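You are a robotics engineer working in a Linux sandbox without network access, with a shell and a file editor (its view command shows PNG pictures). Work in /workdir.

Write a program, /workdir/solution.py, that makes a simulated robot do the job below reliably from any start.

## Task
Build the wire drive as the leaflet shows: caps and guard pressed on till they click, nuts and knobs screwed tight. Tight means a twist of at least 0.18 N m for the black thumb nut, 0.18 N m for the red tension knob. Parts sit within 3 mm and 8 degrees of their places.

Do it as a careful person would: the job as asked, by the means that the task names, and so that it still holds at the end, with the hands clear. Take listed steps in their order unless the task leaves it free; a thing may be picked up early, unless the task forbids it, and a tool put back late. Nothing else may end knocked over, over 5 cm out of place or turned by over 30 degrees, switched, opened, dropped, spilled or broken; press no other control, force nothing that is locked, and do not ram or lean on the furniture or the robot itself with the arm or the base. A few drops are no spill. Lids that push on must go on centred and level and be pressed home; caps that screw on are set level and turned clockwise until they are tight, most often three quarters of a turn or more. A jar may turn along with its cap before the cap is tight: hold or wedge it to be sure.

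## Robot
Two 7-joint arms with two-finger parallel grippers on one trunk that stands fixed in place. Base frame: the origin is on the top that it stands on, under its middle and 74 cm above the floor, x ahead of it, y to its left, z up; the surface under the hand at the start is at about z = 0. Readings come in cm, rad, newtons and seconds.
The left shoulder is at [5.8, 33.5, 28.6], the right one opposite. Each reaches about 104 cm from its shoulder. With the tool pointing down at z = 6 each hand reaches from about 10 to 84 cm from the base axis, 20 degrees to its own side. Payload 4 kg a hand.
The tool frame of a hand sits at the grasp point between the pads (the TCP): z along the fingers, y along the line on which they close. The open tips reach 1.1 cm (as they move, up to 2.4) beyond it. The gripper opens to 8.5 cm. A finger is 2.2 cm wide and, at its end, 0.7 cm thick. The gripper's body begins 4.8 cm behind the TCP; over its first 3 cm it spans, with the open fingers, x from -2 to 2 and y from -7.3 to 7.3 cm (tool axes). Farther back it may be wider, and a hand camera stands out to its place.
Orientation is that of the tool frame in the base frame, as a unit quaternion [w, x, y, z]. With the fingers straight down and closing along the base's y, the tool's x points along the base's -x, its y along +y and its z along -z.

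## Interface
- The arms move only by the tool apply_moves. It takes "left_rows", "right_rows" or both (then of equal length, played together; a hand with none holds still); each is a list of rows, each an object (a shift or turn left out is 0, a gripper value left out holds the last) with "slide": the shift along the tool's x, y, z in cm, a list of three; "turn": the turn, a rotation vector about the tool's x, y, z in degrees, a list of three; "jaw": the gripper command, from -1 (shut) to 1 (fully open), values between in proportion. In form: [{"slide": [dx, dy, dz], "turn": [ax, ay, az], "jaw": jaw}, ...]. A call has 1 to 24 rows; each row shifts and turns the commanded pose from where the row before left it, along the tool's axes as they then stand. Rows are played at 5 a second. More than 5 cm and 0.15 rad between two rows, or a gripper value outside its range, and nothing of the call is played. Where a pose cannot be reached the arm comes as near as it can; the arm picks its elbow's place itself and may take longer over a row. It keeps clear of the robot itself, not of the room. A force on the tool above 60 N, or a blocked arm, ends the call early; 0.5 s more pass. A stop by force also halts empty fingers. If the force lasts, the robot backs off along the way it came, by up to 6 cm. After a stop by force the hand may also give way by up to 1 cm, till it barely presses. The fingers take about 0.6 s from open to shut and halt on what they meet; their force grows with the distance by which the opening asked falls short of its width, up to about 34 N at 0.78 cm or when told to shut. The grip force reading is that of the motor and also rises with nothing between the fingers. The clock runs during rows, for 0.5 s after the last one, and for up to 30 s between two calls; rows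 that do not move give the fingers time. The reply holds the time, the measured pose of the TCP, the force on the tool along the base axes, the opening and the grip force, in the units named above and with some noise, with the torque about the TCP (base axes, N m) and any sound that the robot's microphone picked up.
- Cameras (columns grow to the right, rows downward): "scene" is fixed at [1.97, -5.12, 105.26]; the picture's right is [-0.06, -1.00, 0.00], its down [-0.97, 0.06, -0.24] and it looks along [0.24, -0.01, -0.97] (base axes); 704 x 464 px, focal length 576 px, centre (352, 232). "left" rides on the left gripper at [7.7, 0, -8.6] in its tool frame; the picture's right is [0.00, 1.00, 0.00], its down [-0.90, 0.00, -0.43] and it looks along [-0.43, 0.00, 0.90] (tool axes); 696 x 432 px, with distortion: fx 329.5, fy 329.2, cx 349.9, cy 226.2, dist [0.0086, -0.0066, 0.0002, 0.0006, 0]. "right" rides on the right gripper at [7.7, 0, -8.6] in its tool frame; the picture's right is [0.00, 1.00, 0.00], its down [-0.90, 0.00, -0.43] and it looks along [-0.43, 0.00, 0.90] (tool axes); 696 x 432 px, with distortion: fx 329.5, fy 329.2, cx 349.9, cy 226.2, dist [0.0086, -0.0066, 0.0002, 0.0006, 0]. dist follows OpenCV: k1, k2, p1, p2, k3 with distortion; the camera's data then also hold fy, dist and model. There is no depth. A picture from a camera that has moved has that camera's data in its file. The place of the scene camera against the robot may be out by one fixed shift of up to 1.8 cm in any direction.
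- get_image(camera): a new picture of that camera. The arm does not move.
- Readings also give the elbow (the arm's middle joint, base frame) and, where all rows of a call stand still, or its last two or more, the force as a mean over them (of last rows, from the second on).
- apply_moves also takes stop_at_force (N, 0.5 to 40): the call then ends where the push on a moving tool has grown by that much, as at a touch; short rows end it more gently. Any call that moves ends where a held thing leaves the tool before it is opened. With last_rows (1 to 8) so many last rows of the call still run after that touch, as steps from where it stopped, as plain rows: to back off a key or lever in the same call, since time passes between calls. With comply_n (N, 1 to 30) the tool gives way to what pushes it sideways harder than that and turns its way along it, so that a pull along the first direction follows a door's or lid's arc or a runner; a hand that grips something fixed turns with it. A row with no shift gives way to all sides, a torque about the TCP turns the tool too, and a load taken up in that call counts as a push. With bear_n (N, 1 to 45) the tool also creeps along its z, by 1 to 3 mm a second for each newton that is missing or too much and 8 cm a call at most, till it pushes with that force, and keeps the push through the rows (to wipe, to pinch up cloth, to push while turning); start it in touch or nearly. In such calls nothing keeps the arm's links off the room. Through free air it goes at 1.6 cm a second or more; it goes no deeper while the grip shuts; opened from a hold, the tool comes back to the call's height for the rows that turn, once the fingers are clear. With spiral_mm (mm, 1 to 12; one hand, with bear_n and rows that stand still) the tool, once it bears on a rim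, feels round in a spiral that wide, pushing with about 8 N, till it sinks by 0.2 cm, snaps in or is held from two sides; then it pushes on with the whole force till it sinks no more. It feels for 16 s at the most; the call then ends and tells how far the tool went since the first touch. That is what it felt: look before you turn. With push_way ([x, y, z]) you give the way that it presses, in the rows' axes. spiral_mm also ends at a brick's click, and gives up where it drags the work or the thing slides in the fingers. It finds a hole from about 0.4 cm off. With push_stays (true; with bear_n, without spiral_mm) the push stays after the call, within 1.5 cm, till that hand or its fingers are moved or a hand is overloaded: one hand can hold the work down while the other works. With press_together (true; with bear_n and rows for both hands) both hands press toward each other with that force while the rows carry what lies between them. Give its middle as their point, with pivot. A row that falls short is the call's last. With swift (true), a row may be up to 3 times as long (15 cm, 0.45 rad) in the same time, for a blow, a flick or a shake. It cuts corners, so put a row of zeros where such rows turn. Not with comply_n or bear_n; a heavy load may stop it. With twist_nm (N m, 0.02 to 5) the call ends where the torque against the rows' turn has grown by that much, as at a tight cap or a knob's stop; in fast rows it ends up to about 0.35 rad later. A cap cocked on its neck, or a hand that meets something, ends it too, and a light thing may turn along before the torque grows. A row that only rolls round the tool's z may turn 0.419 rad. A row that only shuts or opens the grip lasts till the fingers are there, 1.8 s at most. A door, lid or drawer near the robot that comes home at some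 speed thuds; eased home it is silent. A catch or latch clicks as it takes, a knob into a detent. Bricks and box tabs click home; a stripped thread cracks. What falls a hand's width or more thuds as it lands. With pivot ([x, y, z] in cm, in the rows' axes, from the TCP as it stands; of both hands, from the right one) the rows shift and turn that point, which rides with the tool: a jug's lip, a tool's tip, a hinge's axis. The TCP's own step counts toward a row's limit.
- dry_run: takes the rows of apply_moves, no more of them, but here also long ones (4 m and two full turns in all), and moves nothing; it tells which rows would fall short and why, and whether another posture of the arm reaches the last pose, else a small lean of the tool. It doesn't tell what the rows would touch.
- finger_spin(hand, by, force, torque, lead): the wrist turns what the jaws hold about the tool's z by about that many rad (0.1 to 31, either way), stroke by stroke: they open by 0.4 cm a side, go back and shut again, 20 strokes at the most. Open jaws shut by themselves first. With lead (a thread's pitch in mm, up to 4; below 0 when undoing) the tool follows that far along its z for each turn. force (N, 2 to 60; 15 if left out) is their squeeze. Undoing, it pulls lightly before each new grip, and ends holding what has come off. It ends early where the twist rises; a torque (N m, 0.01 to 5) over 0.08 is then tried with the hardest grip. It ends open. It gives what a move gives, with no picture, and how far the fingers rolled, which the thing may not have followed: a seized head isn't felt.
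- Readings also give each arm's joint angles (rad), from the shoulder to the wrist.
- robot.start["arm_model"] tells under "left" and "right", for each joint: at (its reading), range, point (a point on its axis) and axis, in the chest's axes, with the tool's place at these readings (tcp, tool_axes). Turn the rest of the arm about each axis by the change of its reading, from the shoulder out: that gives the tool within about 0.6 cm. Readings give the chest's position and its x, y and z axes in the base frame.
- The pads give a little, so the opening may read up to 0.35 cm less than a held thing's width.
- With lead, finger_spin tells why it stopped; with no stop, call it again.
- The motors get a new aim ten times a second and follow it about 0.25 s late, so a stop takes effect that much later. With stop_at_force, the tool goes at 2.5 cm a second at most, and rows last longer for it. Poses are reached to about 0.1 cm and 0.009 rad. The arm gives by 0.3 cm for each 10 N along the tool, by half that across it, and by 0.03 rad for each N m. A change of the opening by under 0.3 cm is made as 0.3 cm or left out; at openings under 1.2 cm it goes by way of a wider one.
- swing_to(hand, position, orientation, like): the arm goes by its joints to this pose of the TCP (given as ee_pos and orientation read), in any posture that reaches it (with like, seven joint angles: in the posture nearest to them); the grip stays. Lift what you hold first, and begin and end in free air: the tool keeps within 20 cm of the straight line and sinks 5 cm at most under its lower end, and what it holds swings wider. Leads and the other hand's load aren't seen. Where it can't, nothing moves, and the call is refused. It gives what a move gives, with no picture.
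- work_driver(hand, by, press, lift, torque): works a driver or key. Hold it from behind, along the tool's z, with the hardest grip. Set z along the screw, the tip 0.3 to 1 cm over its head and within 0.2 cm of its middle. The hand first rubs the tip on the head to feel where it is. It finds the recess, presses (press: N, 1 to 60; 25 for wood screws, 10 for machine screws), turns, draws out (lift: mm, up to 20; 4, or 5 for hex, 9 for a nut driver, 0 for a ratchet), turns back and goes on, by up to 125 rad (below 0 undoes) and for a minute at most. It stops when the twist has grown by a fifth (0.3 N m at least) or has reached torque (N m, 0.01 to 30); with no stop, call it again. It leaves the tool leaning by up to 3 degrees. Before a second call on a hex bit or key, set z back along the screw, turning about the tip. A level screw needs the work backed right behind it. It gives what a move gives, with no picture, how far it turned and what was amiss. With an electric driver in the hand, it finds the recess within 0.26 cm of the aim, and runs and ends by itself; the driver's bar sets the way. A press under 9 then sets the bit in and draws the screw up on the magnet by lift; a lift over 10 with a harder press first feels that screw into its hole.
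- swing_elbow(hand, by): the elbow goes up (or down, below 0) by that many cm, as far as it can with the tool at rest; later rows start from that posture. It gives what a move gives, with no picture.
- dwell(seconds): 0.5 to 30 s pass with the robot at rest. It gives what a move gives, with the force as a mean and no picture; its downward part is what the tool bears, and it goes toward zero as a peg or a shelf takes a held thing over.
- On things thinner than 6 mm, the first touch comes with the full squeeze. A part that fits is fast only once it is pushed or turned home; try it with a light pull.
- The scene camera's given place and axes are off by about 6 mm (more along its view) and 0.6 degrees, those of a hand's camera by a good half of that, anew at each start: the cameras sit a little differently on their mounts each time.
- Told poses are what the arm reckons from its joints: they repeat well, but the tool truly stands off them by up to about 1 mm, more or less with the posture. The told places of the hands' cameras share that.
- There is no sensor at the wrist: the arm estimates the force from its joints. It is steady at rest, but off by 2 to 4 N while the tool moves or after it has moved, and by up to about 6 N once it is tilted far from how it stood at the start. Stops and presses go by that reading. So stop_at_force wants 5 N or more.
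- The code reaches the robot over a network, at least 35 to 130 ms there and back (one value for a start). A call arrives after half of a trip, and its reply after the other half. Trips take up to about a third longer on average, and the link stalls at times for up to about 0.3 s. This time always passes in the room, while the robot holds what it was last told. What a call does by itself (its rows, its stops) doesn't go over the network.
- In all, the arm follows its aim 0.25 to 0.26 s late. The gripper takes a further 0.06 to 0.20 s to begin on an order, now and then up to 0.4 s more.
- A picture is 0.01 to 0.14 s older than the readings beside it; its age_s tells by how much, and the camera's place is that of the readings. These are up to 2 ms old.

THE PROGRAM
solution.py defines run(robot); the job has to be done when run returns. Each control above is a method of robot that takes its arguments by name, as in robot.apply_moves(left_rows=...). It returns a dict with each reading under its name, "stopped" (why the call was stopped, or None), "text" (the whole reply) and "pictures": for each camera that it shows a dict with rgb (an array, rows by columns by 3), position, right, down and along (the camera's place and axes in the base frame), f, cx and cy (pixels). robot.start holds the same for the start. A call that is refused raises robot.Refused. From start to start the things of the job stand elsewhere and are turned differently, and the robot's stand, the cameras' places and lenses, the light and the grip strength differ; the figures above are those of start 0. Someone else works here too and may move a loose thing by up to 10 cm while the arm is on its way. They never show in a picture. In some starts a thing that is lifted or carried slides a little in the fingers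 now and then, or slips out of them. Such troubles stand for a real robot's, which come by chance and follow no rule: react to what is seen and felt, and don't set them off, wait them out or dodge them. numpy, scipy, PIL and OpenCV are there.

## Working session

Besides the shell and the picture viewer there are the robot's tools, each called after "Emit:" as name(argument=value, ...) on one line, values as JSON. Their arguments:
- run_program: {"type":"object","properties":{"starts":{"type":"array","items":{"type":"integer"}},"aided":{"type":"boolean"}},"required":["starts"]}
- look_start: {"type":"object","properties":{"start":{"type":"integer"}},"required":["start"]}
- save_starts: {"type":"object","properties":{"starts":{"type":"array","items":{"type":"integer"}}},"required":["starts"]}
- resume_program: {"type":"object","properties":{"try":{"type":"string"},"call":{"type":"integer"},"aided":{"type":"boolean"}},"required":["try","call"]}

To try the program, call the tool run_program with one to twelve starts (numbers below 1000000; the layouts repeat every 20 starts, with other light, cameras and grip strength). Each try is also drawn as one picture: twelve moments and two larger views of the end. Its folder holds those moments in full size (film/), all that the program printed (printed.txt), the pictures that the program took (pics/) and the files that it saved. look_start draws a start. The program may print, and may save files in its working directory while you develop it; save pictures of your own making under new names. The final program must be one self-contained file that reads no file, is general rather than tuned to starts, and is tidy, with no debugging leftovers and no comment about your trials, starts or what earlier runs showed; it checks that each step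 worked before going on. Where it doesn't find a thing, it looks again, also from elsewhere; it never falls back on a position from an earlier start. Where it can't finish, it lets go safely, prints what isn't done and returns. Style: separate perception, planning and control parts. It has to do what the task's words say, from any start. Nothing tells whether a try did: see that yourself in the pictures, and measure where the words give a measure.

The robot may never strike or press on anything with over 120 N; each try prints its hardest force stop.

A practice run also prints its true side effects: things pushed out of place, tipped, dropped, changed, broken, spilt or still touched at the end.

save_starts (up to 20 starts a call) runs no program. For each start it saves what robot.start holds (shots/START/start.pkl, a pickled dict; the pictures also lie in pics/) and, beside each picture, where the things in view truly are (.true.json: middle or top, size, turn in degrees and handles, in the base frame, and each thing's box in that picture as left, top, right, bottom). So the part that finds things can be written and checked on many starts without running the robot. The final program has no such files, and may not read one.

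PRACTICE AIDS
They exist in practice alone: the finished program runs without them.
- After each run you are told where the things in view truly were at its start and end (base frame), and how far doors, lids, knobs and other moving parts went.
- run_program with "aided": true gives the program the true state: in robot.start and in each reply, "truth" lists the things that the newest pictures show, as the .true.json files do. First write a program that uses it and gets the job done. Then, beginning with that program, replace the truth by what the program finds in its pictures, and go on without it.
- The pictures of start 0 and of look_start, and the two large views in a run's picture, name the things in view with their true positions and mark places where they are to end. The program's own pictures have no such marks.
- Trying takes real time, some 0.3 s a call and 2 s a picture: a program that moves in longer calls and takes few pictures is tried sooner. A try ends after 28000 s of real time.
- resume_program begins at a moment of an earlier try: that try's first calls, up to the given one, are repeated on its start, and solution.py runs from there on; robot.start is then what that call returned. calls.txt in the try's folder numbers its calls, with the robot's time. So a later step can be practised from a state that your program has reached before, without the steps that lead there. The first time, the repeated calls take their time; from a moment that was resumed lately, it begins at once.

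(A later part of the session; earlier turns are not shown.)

```bash
cd /workdir; wc -l src/*.py; cat src/00_head.py src/10_geometry.py src/20_product.py
```

```text
   15 src/00_head.py
  254 src/10_geometry.py
  221 src/20_product.py
   31 src/25_gripper.py
  141 src/30_edges.py
  145 src/35_fit.py
  266 src/40_detect.py
   56 src/45_bench.py
   89 src/50_reach.py
  295 src/55_grips.py
  184 src/60_hand.py
  357 src/70_build.py
 2054 total
"""Builds the four-roll wire drive with two arms.

Lengths are in cm and angles in rad. A pose is a 4 x 4 matrix. The file has
five parts: geometry, product (what the leaflet shows), perception, planning
and control.
"""
from collections import Counter
from dataclasses import dataclass, replace
from functools import cached_property, lru_cache
from itertools import product

import cv2
import numpy as np
from scipy.spatial.transform import Rotation


# ----------------------------------------------------------------------------
# Geometry
# ----------------------------------------------------------------------------

UP = np.array([0.0, 0.0, 1.0])


def rotation(vector):
    return cv2.Rodrigues(np.asarray(vector, float).reshape(3))[0]


def rotation_vector(matrix):
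    return Rotation.from_matrix(matrix).as_rotvec()


def pose(position=(0, 0, 0), axes=None):
    result = np.eye(4)
    result[:3, 3] = position
    if axes is not None:
        result[:3, :3] = axes
    return result


def upright(x, y, z=0.0, yaw=0.0):
    return pose((x, y, z), rotation((0, 0, yaw)))


def inverse(T):
    return pose(-T[:3, :3].T @ T[:3, 3], T[:3, :3].T)


def carry(T, points):
    return np.asarray(points, float) @ T[:3, :3].T + T[:3, 3]


def raised(T, height):
    return pose(UP * height) @ T


def nudged(T, step):
    """The pose after a shift and a turn, both given in its own axes."""
    return T @ pose(step[:3], rotation(step[3:]))


def between(start, goal, share):
    turn = rotation_vector(start[:3, :3].T @ goal[:3, :3])
    return pose(start[:3, 3] + share * (goal - start)[:3, 3], start[:3, :3] @ rotation(share * turn))


def yaw_of(T):
    return np.arctan2(T[1, 0], T[0, 0])


def tilt_of(T):
    return np.arccos(np.clip(T[2, 2], -1, 1))


def wrapped(angle, period=2 * np.pi):
    return (angle + period / 2) % period - period / 2


def length(vector):
    return float(np.linalg.norm(vector))


def unit(vectors):
    return vectors / (np.linalg.norm(vectors, axis=-1, keepdims=True) + 1e-12)


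def evenly(low, high, spacing):
    return np.linspace(low, high, int(np.ceil((high - low) / spacing)) + 1)


def line_samples(a, b, spacing):
    """Points along a line, clear of its ends, with its direction."""
    a, b = np.asarray(a, float), np.asarray(b, float)
    count = max(1, int(length(b - a) / spacing))
    share = (np.arange(count) + 1.0) / (count + 1)
    return a + share[:, None] * (b - a), np.tile(unit(b - a), (count, 1))


def circle_samples(radius, z, x, y, spacing):
    count = max(12, int(2 * np.pi * radius / spacing))
    angle = 2 * np.pi * (np.arange(count) + 0.5) / count
    c, s = np.cos(angle), np.sin(angle)
    return (np.stack([x + radius * c, y + radius * s, 0 * c + z], 1),
            np.stack([-s, c, 0 * c], 1))


def slab_span(start, way, low, high):
    way = np.where(np.abs(way) < 1e-9, 1e-9, way)
    a, b = (low - start) / way, (high - start) / way
    return np.minimum(a, b), np.maximum(a, b)


@dataclass
class Ring:
    """A circle that shows on a level face."""
    radius: float
    z: float
    x: float = 0.0
    y: float = 0.0
    paint: str = ""

    def hull(self):
        return circle_samples(self.radius, self.z, self.x, self.y, 0.4)[0]

    def edges(self, eye, spacing):
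        return [circle_samples(self.radius, self.z, self.x, self.y, spacing)]


@dataclass
class Outline:
    """A polygon that shows on a level face; shade is +1 if light, -1 if dark."""
    corners: list
    z: float
    shade: int = 0

    def edges(self, eye, spacing):
        points = [(x, y, self.z) for x, y in self.corners]
        return [line_samples(a, b, spacing)
                for a, b in zip(points, points[1:] + points[:1])]


@dataclass
class Cylinder:
    """An upright cylinder; shows names those of its edges that stand out."""
    radius: float
    low: float
    high: float
    x: float = 0.0
    y: float = 0.0
    shows: str = "top sides foot"
    paint: str = ""

    def hull(self):
        return np.concatenate([circle_samples(self.radius, z, self.x, self.y, 0.4)[0]
                               for z in (self.low, self.high)])

    def edges(self, eye, spacing):
        found = [circle_samples(self.radius, z, self.x, self.y, spacing)
                 for name, z in (("top", self.high), ("foot", self.low))
                 if name in self.shows]
        dx, dy = eye[0] - self.x, eye[1] - self.y
        if "sides" in self.shows and np.hypot(dx, dy) > 2 * self.radius:
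            half = np.arccos(self.radius / np.hypot(dx, dy))
            for angle in np.arctan2(dy, dx) + np.array([half, -half]):
                x = self.x + self.radius * np.cos(angle)
                y = self.y + self.radius * np.sin(angle)
                found.append(line_samples((x, y, self.low), (x, y, self.high), spacing))
        return found

    def bounds(self, margin=0.0):
        return Box(self.radius, self.radius, self.low, self.high, self.x, self.y).bounds(margin)

    def surface(self, spacing):
        rings = [(self.radius, z) for z in evenly(self.low, self.high, spacing)]
        rings += [(radius, z) for radius in evenly(0, self.radius, spacing)[:-1]
                  for z in (self.low, self.high)]
        return np.concatenate([circle_samples(*ring, self.x, self.y, spacing)[0] for ring in rings])

    def hides(self, points, eye, margin):
        way = eye - points
        start = points[:, :2] - (self.x, self.y)
        a = (way[:, :2] ** 2).sum(1) + 1e-9
        b = (start * way[:, :2]).sum(1)
        root = b * b - a * ((start ** 2).sum(1) - (self.radius + margin) ** 2)
        half = np.sqrt(np.maximum(root, 0))
        near, far = slab_span(points[:, 2], way[:, 2], self.low - margin, self.high + margin)
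        near, far = np.maximum(near, (-b - half) / a), np.minimum(far, (half - b) / a)
        return (root > 0) & (far > np.maximum(near, 0))

    def distance(self, points):
        radial = np.hypot(points[:, 0] - self.x, points[:, 1] - self.y) - self.radius
        axial = np.maximum(self.low - points[:, 2], points[:, 2] - self.high)
        return np.where((radial > 0) & (axial > 0), np.hypot(radial, axial), np.maximum(radial, axial))


@dataclass
class Box:
    half_x: float
    half_y: float
    low: float
    high: float
    x: float = 0.0
    y: float = 0.0
    shows: str = "top sides foot"
    paint: str = ""

    def hull(self):
        return np.array([(x, y, z) for z in (self.low, self.high)
                         for x, y in rectangle(self.half_x, self.half_y, self.x, self.y)])

    def edges(self, eye, spacing):
        corners = rectangle(self.half_x, self.half_y, self.x, self.y)
        found = []
        for name, z in (("top", self.high), ("foot", self.low)):
            if name in self.shows:
                found += Outline(corners, z).edges(eye, spacing)
        if "sides" in self.shows:
            found += [line_samples((x, y, self.low), (x, y, self.high), spacing)
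                      for x, y in corners]
        return found

    def bounds(self, margin=0.0):
        return (np.array([self.x - self.half_x, self.y - self.half_y, self.low]) - margin,
                np.array([self.x + self.half_x, self.y + self.half_y, self.high]) + margin)

    def surface(self, spacing):
        low, high = self.bounds()
        grid = np.stack(np.meshgrid(*map(evenly, low, high, [spacing] * 3)), -1).reshape(-1, 3)
        return grid[self.distance(grid) > -1e-6]

    def hides(self, points, eye, margin):
        near, far = slab_span(points, eye - points, *self.bounds(margin))
        return far.min(1) > np.maximum(near.max(1), 0)

    def distance(self, points):
        low, high = self.bounds()
        outside = np.maximum(low - points, points - high)
        return np.where(outside.max(1) > 0,
                        np.linalg.norm(np.maximum(outside, 0), axis=1), outside.max(1))


def rectangle(half_x, half_y, x=0.0, y=0.0):
    return [(x - half_x, y - half_y), (x + half_x, y - half_y),
            (x + half_x, y + half_y), (x - half_x, y + half_y)]


def solids(shape):
    return [piece for piece in shape if isinstance(piece, (Cylinder, Box))]


def hidden(points, eye, bodies, margin):
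    """Which points the bodies, pairs of shape and pose, hide from the eye."""
    result = np.zeros(len(points), bool)
    for shape, T in bodies:
        back = inverse(T)
        local, local_eye = carry(back, points), carry(back, eye)
        for piece in solids(shape):
            result |= piece.hides(local, local_eye, margin)
    return result


def distance_to(points, bodies):
    """Each point's distance from the nearest of the bodies."""
    result = np.full(len(points), 99.0)
    for shape, T in bodies:
        local = carry(inverse(T), points)
        for piece in solids(shape):
            result = np.minimum(result, piece.distance(local))
    return result


# ----------------------------------------------------------------------------
# Product: the housing and the parts, as the leaflet shows them
# ----------------------------------------------------------------------------
# The housing's frame lies in the middle of its top plate, x along the arrow
# and y toward the motor. A part's frame lies in the middle of its underside.

PLATE_HEIGHT = 4.4
WIRE_Y, AXLE_Y, ARM_Y, SHAFT_Y = 1.275, -0.6, 3.155, -2.03
SOCKET_X, AXLE_X, PIVOT_X, STUD_X = 7.5, 3.6, 0.9, 6.3

PLATE = Outline(rectangle(9.3, 5.4), 0)
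SOCKETS = [Outline(rectangle(0.84, 0.84, k * SOCKET_X, WIRE_Y), 0, -1) for k in (-1, 0, 1)]
ARROW = Outline([(-2.266, -4.85), (0.987, -4.85), (0.987, -5.284), (2.46, -4.714),
                 (0.987, -4.144), (0.987, -4.578), (-2.266, -4.578)], 0, 1)
PINS = [Cylinder(0.5, 0, 1.85, 0, SHAFT_Y, "sides")] + [
    pin for k in (-1, 1) for pin in (
        Cylinder(0.5, 0, 2.3, k * AXLE_X, AXLE_Y, "sides"),
        Cylinder(0.3, 2.3, 3.3, k * AXLE_X, AXLE_Y, "sides"),
        Cylinder(0.3, 0, 1.95, k * PIVOT_X, ARM_Y, "sides"),
        Cylinder(0.3, 0, 2.05, k * STUD_X, ARM_Y, "sides"))]
CASE = [Box(9.3, 5.4, -PLATE_HEIGHT, 0, shows=""),
        Box(2.1, 5.2, -PLATE_HEIGHT, -0.1, 0, 10.5, shows="")]
HOUSING = [PLATE, ARROW] + SOCKETS + PINS + CASE

# The leaflet leans on a wedge. Its frame lies in the middle of its lower edge, x up its face.
LEAFLET_LEAN = np.radians(60)
LEAFLET = [Outline(rectangle(14.85, 21, 14.85), 0)] + [
    Box(4.95, 21, -0.58 * (34.65 - x), 0, x, shows="") for x in (4.95, 14.85, 24.75)]


@dataclass
class Hold:
    """A stretch of a part that the jaws can take; across is the way its faces look, if flat."""
    width: float
    start: tuple
    end: tuple
    across: tuple = ()


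def sideways(width, low, high, across=()):
    return Hold(width, (0, 0, low), (0, 0, high), across)


def endways(height, radius):
    return Hold(height, (-radius, 0, height / 2), (radius, 0, height / 2), (0, 0, 1))


@dataclass(eq=False)
class Kind:
    """A kind of part.

    It is fitted by the first of its holds, and looks the same after a turn by
    period (0 if round). falls lists the other ways in which it can rest, as the
    angle of its axis from the vertical and the side that is down, in degrees.
    """
    name: str
    shape: list
    paint: str
    holds: list
    period: float = 0.0
    falls: tuple = ()
    fastening: str = "loose"

    @cached_property
    def solids(self):
        return [(piece, piece.hull()) for piece in solids(self.shape)]

    @cached_property
    def rings(self):
        return [(piece, piece.hull()) for piece in self.shape
                if isinstance(piece, Ring) and piece.paint]

    @cached_property
    def hull(self):
        return np.concatenate([points for _, points in self.solids])

    @cached_property
    def core(self):
        """Points well inside the part, toward the top of each of its solids."""
        return np.concatenate([0.6 * points + 0.4 * points[points[:, 2] == piece.high].mean(0)
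                               for piece, points in self.solids])

    @cached_property
    def height(self):
        return self.hull[:, 2].max()

    @cached_property
    def middle(self):
        return UP * self.height / 2

    @cached_property
    def steadiness(self):
        """The tilt from which the part still falls back onto its underside."""
        return np.arctan2(self.shape[0].bounds()[1][:2].min(), self.height / 2)

    def settled(self, T):
        """Roughly how the part comes to rest when it is let go on the bench at this pose."""
        tilt = tilt_of(T)
        rest = min([0] + [np.radians(fall) for fall, _ in self.falls if tilt > self.steadiness],
                   key=lambda rest: abs(rest - tilt) + (rest == 0))
        axes = rotation(unit(np.cross(T[:3, 2], UP)) * (tilt - rest)) @ T[:3, :3]
        return self.resting(*carry(T, self.middle)[:2], axes)

    def resting(self, x, y, axes):
        """The pose with these axes, on the bench, with the middle over x and y."""
        offset = axes @ self.middle
        return pose((x - offset[0], y - offset[1], -(self.hull @ axes[2]).min()), axes)


def guide(colour):
    shape = [Box(0.8, 0.8, 0, 2.7, shows="sides foot", paint=colour),
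             Box(0.8, 0.8, 2.7, 4.0, shows="top sides", paint=colour)]
    shape += [Box(0.35, 0.2, 2.58, 2.98, x, 0, "", "brass") for x in (-1.15, 1.15)]
    return Kind(f"{colour} wire guide", shape, colour,
                [sideways(1.6, 1.5, 4.0, (0, 1, 0)), sideways(1.6, 3.05, 4.0, (1, 0, 0)),
                 endways(4.0, 0.8)],
                np.pi, ((90, 90), (76, 0), (180, 0)))


def disc(name, paint, radius, shape):
    """A gear or roll, which is the same on both faces."""
    shape = shape + [replace(ring, z=0) for ring in shape[1:]]
    return Kind(name, shape, paint, [sideways(2 * radius, 0, 1.15), endways(1.15, radius)],
                falls=((90, 0),))


def gear(size, radius):
    return disc(f"{size} gear", "brass", radius,
                [Cylinder(radius, 0, 1.12, shows="top sides", paint="brass"),
                 Ring(1.03, 1.16), Ring(0.54, 1.16, paint="hole")])


def cap(name, paint, radius, rim, top_radius, top):
    shape = [Cylinder(radius, 0, rim, paint=paint),
             Cylinder(top_radius, rim, top, shows="top", paint=paint), Ring(0.5, 0)]
    return Kind(name, shape, paint, [sideways(2 * radius, 0, rim), endways(top, top_radius)],
                falls=((90, 0), (180, 0)), fastening="click")


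BLUE_GUIDE, WHITE_GUIDE, GREEN_GUIDE = guide("blue"), guide("white"), guide("green")
SMALL_GEAR, LARGE_GEAR = gear("small", 1.6), gear("large", 2.2)
PRESSURE_ARM = Kind(
    "pressure arm",
    [Box(3.5, 0.9, 0, 1.15, paint="steel"), Cylinder(0.5, 1.15, 3.05, shows="sides", paint="steel"),
     Ring(0.35, 1.15, -2.7, 0, "hole"), Ring(0.35, 1.15, 2.7, 0, "hole")],
    "steel",
    [sideways(1.0, 1.3, 3.0)]
    + [Hold(width, (k * 3.5, 0, 0.57), (k * 1.5, 0, 0.57), across)
       for k in (-1, 1) for width, across in ((1.8, (0, 1, 0)), (1.15, (0, 0, 1)))],
    np.pi, ((90, 90), (115, 90)))
FEED_ROLL = disc(
    "grooved feed roll", "black", 1.85,
    [Cylinder(1.85, 0, 1.15, paint="black"), Ring(0.55, 1.15, paint="hole")])
PRESSURE_ROLL = disc(
    "pressure roll", "seal", 1.85,
    [Cylinder(1.83, 0, 1.12, shows="top sides", paint="steel"), Ring(1.39, 1.12, paint="seal"),
     Ring(0.86, 1.12, paint="steel"), Ring(0.56, 1.12, paint="hole")])
GUARD = cap("gear guard", "yellow", 1.5, 1.07, 1.2, 1.38)
AXLE_CAP = cap("axle cap", "orange", 0.85, 1.03, 0.7, 1.2)
THUMB_NUT = Kind(
    "black thumb nut",
    [Cylinder(0.75, 0, 1.58, paint="brass"), Cylinder(1.26, 1.58, 3.0, paint="black"),
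     Ring(0.4, 3.0, paint="brass")],
    "black", [sideways(2.5, 1.58, 3.0), endways(3.0, 0.75)],
    falls=((72, 0), (180, 0)), fastening="screw")
KNOB = Kind(
    "red tension knob",
    [Cylinder(0.7, 0, 1.16, paint="brass"), Cylinder(0.7, 1.16, 2.79, shows="sides", paint="red"),
     Cylinder(1.27, 2.79, 4.18, paint="red"), Ring(0.4, 4.18, paint="brass")],
    "red", [sideways(2.5, 2.79, 4.18), endways(4.18, 0.7)],
    falls=((79, 0), (180, 0)), fastening="screw")


@dataclass(eq=False)
class Seat:
    """A part's place on the housing, and how the fingers get there between its neighbours.

    Heights are those of the part's underside over the plate: z when it is home,
    entry where it first meets its pin or socket, and lowest where the fingers
    bring it before it sinks, is pressed or is screwed the rest of the way. The
    jaws close along the angle closing from the arrow, in degrees, with the
    fingertips the height tips above the underside.
    """
    kind: Kind
    x: float
    y: float
    z: float
    entry: float
    lowest: float
    closing: float
    tips: float

    @property
    def drops(self):
        """Whether the part is let go before it rests on anything."""
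        return self.kind in (FEED_ROLL, PRESSURE_ROLL, GUARD)

    def pose_on(self, housing, z=None):
        return housing @ upright(self.x, self.y, self.z if z is None else z)

    def body_on(self, housing):
        return self.kind.shape, self.pose_on(housing)


def pair(kind, x, y, z, entry, lowest, closing, tips):
    return [Seat(kind, k * x, y, z, entry, lowest, k * closing, tips) for k in (-1, 1)]


SEATS = (
    [Seat(kind, k * SOCKET_X, WIRE_Y, -0.8, 0, -0.8, 90, 3.0)
     for k, kind in ((-1, BLUE_GUIDE), (0, WHITE_GUIDE), (1, GREEN_GUIDE))]
    + [Seat(SMALL_GEAR, 0, SHAFT_Y, 0, 1.9, 0, 0, 0.4)]
    + pair(LARGE_GEAR, AXLE_X, AXLE_Y, 0, 3.3, 0, 90, 0.4)
    + pair(PRESSURE_ARM, AXLE_X, ARM_Y, 0, 2.05, 0, 90, 1.5)
    + pair(FEED_ROLL, AXLE_X, AXLE_Y, 1.16, 3.3, 1.9, 40, 0.55)
    + pair(PRESSURE_ROLL, AXLE_X, ARM_Y, 1.15, 3.1, 1.95, 20, 0.55)
    + [Seat(GUARD, 0, SHAFT_Y, 1.24, 1.9, 1.67, 0, 0.7)]
    + pair(AXLE_CAP, AXLE_X, ARM_Y, 2.46, 3.1, 2.59, 0, 0.3)
    + pair(THUMB_NUT, AXLE_X, AXLE_Y, 2.38, 3.3, 3.02, 0, 1.8)
    + pair(KNOB, STUD_X, ARM_Y, 1.18, 2.05, 1.77, -80, 3.0))
```

```bash
cd /workdir; cat src/70_build.py
```

```text
ATTEMPTS = 5            # for each part
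HOVER = 4.1             # a part's height over the plate while the hand takes aim
UNSEEN_SLIDE = 0.45     # how far a part may have slid in the fingers since the last look
HEIGHT_DOUBT = 0.4      # how far off one view may put the height of a part on its seat
TIGHT_TORQUE = 0.3      # N m, well over the twist that counts as tight
SURVEY = [(26, 30, 0), (50, 22, 0), (44, 46, 0)]    # x, y toward the hand's own side, heading
SECOND_SURVEY = [(32, 50, -80), (58, 40, 30), (50, 20, 70), (30, 20, -30), (44, 46, 0)]


class Builder:
    """Does the job step by step."""

    def __init__(self, robot):
        self.link = Link(robot)
        self.hands = [Hand(self.link, name) for name in ("left", "right")]
        self.arms = [hand.arm for hand in self.hands]
        self.hand = self.hands[0]
        self.bench = Bench(robot.start)
        self.grip = None
        self.failed = []

    def build(self):
        self.get_bearings()
        for seat in SEATS:
            self.install(seat)

    # Getting about

    def go(self, goal, opening=None):
        hand = self.hand
        hand.move(*transit(self.bench, hand.arm, hand.aim, goal, opening or hand.opening, hand.load),
                  opening=opening)

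    def park(self):
        parking = tool_pose((44, 46 * self.hand.arm.side, 34), 0)
        if length((self.hand.aim - parking)[:3, 3]) > 1:
            self.go(parking)

    def use(self, arm):
        """Makes this arm the working one, once the other is out of its way."""
        if self.hand.arm is not arm:
            self.park()
            self.hand = next(hand for hand in self.hands if hand.arm is arm)

    def look(self):
        view = self.hand.look()
        self.bench.revise([view], self.hand.load)
        return view

    # Finding things

    def survey(self, places):
        """Each hand's views of its half of the bench."""
        views = [[], []]
        for x, y, heading in places:
            move_together(self.hands, [
                tool_pose((x, y * hand.arm.side, 34), np.radians(heading) * hand.arm.side)
                for hand in self.hands])
            for hand, own in zip(self.hands, views):
                own.append(hand.look())
        return views

    def circle(self, point, heights=(17, 26, 17)):
        """The working hand's views of a point from three sides."""
        arm, views = self.hand.arm, []
        for roll, height in zip((80, 0, -80), heights):
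            self.go(viewpoint(arm, point, height, arm.side * np.radians(roll)))
            views.append(self.hand.look())
        return views

    def get_bearings(self):
        """Finds the housing, corrects the cameras' mounts on it, and finds the parts."""
        views = [[], []]
        for places in (SURVEY, SECOND_SURVEY):
            views = [old + new for old, new in zip(views, self.survey(places))]
            housing, agreed = locate_housing(views[0] + views[1])
            if agreed < 0.7:
                continue
            for hand, own in zip(self.hands, views):
                self.use(hand.arm)
                own += self.circle(housing[:3, 3])
            if calibration := calibrate(views, housing):
                break
            self.park()
        else:
            raise Trouble("the housing was not found")
        self.bench.housing, (self.hands[0].mount, self.hands[1].mount) = calibration
        self.bench.chart(views[0] + views[1])

    def reconsider(self, part):
        """Forgets a doubtful sighting and looks at its place from all round."""
        self.use(arms_for(self.arms, part.middle)[0])
        views = self.circle(part.middle)
        self.bench.loose.remove(part)
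        self.bench.revise(views)

    def search(self, kind):
        """Looks from other places, and if need be starts afresh, until a part of this kind shows."""
        for places, afresh in ((SURVEY, False), (SECOND_SURVEY, False), (SURVEY, True)):
            if any(part.kind is kind for part in self.bench.loose):
                return
            self.park()
            if afresh:
                self.bench.loose = []
            self.bench.revise(sum(self.survey(places), []))
        if not any(part.kind is kind for part in self.bench.loose):
            raise Trouble("the part was not found")

    # Handling a part

    def approach(self, part, grip):
        """Looks at a part from close by; returns the grip as corrected, or None if it is void."""
        self.use(grip.arm)
        self.go(lookout(grip.tool), grip.opening)
        view = self.look()
        if part not in self.bench.loose:
            return None
        seen = examine(part, view, self.bench.bodies(without=part))
        if seen.score < 0.45:
            self.reconsider(part)
            return None
        self.bench.loose.remove(part)
        self.bench.loose.append(replace(seen, score=1.0))
        if not seen.rests_like(part):
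            return None
        return replace(grip, tool=seen.pose @ inverse(grip.part) @ grip.tool, part=seen.pose)

    def pick(self, kind, grip):
        hand = self.hand
        self.bench.loose = [part for part in self.bench.loose if part.pose is not grip.part]
        if hand.creep(grip.tool, 8, 0.5) and not hand.is_at(grip.tool):
            raise Trouble("the fingers met something on their way down")
        hand.shut()
        if not -0.35 < hand.opening - grip.width < 0.15:
            hand.let_go(1.0)
            raise Trouble("the fingers did not close on the part")
        held = inverse(hand.pose) @ grip.part
        held[1, 3] -= carry(held, kind.middle)[1]
        hand.load = Sighting(kind, held)

    def check_load(self, view):
        seen = refine_held(self.hand.load, view, self.hand.pose)
        if seen.score < 0.45:
            raise Trouble("the part is not in the fingers as it was taken")
        self.hand.load = seen

    def put_down(self, target):
        """Sets the part in the fingers down on the bench."""
        hand, kind = self.hand, self.hand.load.kind
        place = target @ inverse(hand.load.pose)
        depth = min(0.3, bench_gap(place, hand.opening) - 0.05)
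        hand.creep(raised(place, -depth), 5, 0.15)
        x, y, _ = carry(hand.pose @ hand.load.pose, kind.middle)
        hand.let_go(1.5)
        self.bench.loose.append(Sighting(kind, kind.resting(x, y, target[:3, :3])))
        hand.move(lookout(hand.aim))

    def shift(self, grip):
        """Carries the part in the fingers to the grip's target on the bench."""
        self.go(raised(grip.target @ inverse(self.hand.load.pose), 5))
        self.check_load(self.look())
        if gap(grip.place, grip.width + 2, [part.body for part in self.bench.loose]) < 0.3:
            raise Trouble("the spot for the part is no longer free")
        self.hand.move(raised(grip.target @ inverse(self.hand.load.pose), 1))
        self.put_down(grip.target)

    def fetch(self, seat):
        """Takes a part for the seat, after standing it up or moving it into the open if need be."""
        for _ in range(6):
            self.search(seat.kind)
            option = next_grip(self.bench, self.arms, seat, self.failed)
            if not option:
                self.failed = []
                self.reconsider(min((part for part in self.bench.loose if part.kind is seat.kind),
                                    key=lambda part: part.score))
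                raise Trouble("there is no way to take the part")
            part, grip, direct = option
            self.failed.append(grip)
            self.grip = self.approach(part, grip)
            if self.grip:
                self.pick(seat.kind, self.grip)
                self.failed.pop()
                if direct:
                    return
                self.shift(self.grip)
        raise Trouble("the part could not be taken")

    # Working on the housing

    def sight_housing(self, view, other):
        """Corrects the housing's pose by a view in which this other body hides some of it."""
        bench = self.bench
        near, wide = (find_housing(view, bench.housing, bench.fitted, [other], limit)
                      for limit in (0.2, 1.2))
        housing, agreed = wide if wide[1] > near[1] + 0.08 else near
        if agreed > 0.57:
            bench.housing = housing
            return
        housing, agreed = locate_housing(self.circle(bench.housing[:3, 3], (26, 30, 26)), bench.fitted)
        if agreed > 0.6:
            bench.housing = upright(*housing[:2, 3], PLATE_HEIGHT, yaw_of(housing))
        raise Trouble("the housing was not where it had been")

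    def depth_left(self, seat):
        """How much lower the fingers can bring the part."""
        tool = inverse(self.bench.housing) @ self.hand.pose
        if seat.drops:
            return tool[2, 3] - tip_reach(self.hand.opening) - seat.tips - seat.lowest
        return (tool @ self.hand.load.pose)[2, 3] - seat.lowest

    def lower(self, seat):
        """Lowers the part, feeling for its hole where it is blocked; tells whether it got down."""
        hand = self.hand
        slack = 0.2 if seat.drops else min(UNSEEN_SLIDE, (seat.entry - seat.lowest) / 2)
        for _ in range(4):
            start = self.depth_left(seat)
            hand.creep(raised(hand.aim, -start - (0 if seat.drops else 0.35)), 6, 0.2)
            blocked = self.depth_left(seat) > max(slack, start - 0.55)
            if blocked and hand.feel_for_hole() and not seat.drops:
                slack = UNSEEN_SLIDE
            if self.depth_left(seat) < slack:
                return True
        return False

    def insert(self, seat):
        """Brings the part in the fingers down onto its pin or into its socket."""
        hand, bench = self.hand, self.bench
        turn = turn_on_seat(seat, bench.housing, hand.arm, hand.load)

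        def tool_at(z):
            return seat.pose_on(bench.housing, z) @ turn @ inverse(hand.load.pose)

        self.go(tool_at(HOVER))
        view = hand.look()
        self.check_load(view)
        self.sight_housing(view, (seat.kind.shape, hand.pose @ hand.load.pose))
        hand.move(tool_at(seat.entry + 0.35))
        if not self.lower(seat):
            if hand.creep(raised(hand.aim, HOVER - seat.lowest - self.depth_left(seat)), 12):
                hand.let_go(0.5)
            raise Trouble("the part does not go onto its seat")

    def step_back(self):
        self.hand.move(raised(self.hand.aim, 5))

    def press(self, seat):
        """Presses a cap or the guard with the shut fingers until it clicks."""
        hand, clicks = self.hand, self.link.clicks
        top = seat.pose_on(self.bench.housing, seat.z + seat.kind.height)[:3, 3]
        tool = pose(top + UP * tip_reach(0), hand.aim[:3, :3])
        hand.shut()
        for force in (22, 30, 38):
            hand.move(raised(tool, 0.9))
            hand.creep(raised(tool, -0.06 * force), force, 0.15)
            if self.link.clicks > clicks:
                hand.move(raised(tool, 5), opening=4.0)
                return
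        raise Trouble("the part did not click")

    def screw(self):
        if not any(self.hand.spin(TIGHT_TORQUE) for _ in range(6)):
            raise Trouble("the part does not get tight")

    def sight_seat(self, seat):
        """The seat's part as the working hand sees it, and its height over the plate."""
        view = self.hand.look()
        self.sight_housing(view, seat.body_on(self.bench.housing))
        seen = find_on_seat(seat, view, self.bench.housing, self.bench.fitted_bodies())
        return seen, (inverse(self.bench.housing) @ seen.pose)[2, 3]

    def confirm(self, seat, z):
        """Checks that the part sits level on its seat at about this height."""
        seen, height = self.sight_seat(seat)
        if seen.score < 0.5 or height > z + HEIGHT_DOUBT or tilt_of(seen.pose) > 0.1:
            raise Trouble("the part is not on its seat as it should be")

    def fasten(self, seat):
        if seat.kind.fastening == "screw":
            self.screw()
        elif self.hand.load:
            self.hand.let_go(0.5)
        self.step_back()
        if seat.kind.fastening == "click":
            self.confirm(seat, seat.lowest)
            self.press(seat)
        self.confirm(seat, seat.z)

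    # Putting things right

    def put_back(self):
        self.go(raised(self.grip.tool, 1))
        self.put_down(self.grip.part)

    def return_to_seat(self, seat):
        """Tells whether the part is on its seat, and if so brings the hand back to fasten it."""
        tool = tool_on_seat(seat, self.bench.housing, self.hand.arm)
        self.go(raised(tool, 5), seat.kind.holds[0].width + 0.8)
        seen, height = self.sight_seat(seat)
        if seen.score < 0.57:
            return False
        if height > (seat.z if seat.kind.fastening == "loose" else seat.lowest) + HEIGHT_DOUBT:
            self.bench.loose.append(seen)
            return False
        if seat.kind.fastening == "screw":
            tool = tool_on_seat(seat, self.bench.housing, self.hand.arm)
            self.hand.creep(raised(tool, min(height - seat.lowest, 0)))
        return True

    def recover(self, seat):
        """Empties the hand and finds out where the seat's part is; tells whether it is on its seat."""
        hand = self.hand
        if hand.load:
            self.put_back()
            return False
        place = hand.pose[:3, 3]
        if place[2] < 16:
            hand.move(lookout(hand.aim))
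        if seat.kind in self.bench.missing():
            self.bench.revise(self.circle(place, (22, 26, 22)))
        return seat.kind in self.bench.missing() and self.return_to_seat(seat)

    def install(self, seat):
        """Fits the seat's part, starting again after any trouble."""
        for attempt in range(ATTEMPTS):
            try:
                if not (attempt and self.recover(seat)):
                    self.fetch(seat)
                    self.insert(seat)
                self.fasten(seat)
                self.bench.fitted.append(seat)
                return
            except Trouble as trouble:
                print(f"{seat.kind.name}: {trouble}")
        raise Trouble(f"the {seat.kind.name} could not be fitted")

    def withdraw(self):
        """Sets down whatever is in the fingers and takes the hands clear."""
        try:
            if self.hand.load:
                self.put_back()
            self.park()
        except Trouble as trouble:
            print(f"withdrawing: {trouble}")


def run(robot):
    builder = Builder(robot)
    try:
        builder.build()
    except Exception as trouble:
        left = [seat.kind.name for seat in SEATS if seat not in builder.bench.fitted]
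        print(f"Not finished, because {trouble}. Still to fit: {', '.join(left)}.")
    else:
        print("The wire drive is built.")
    builder.withdraw()
```

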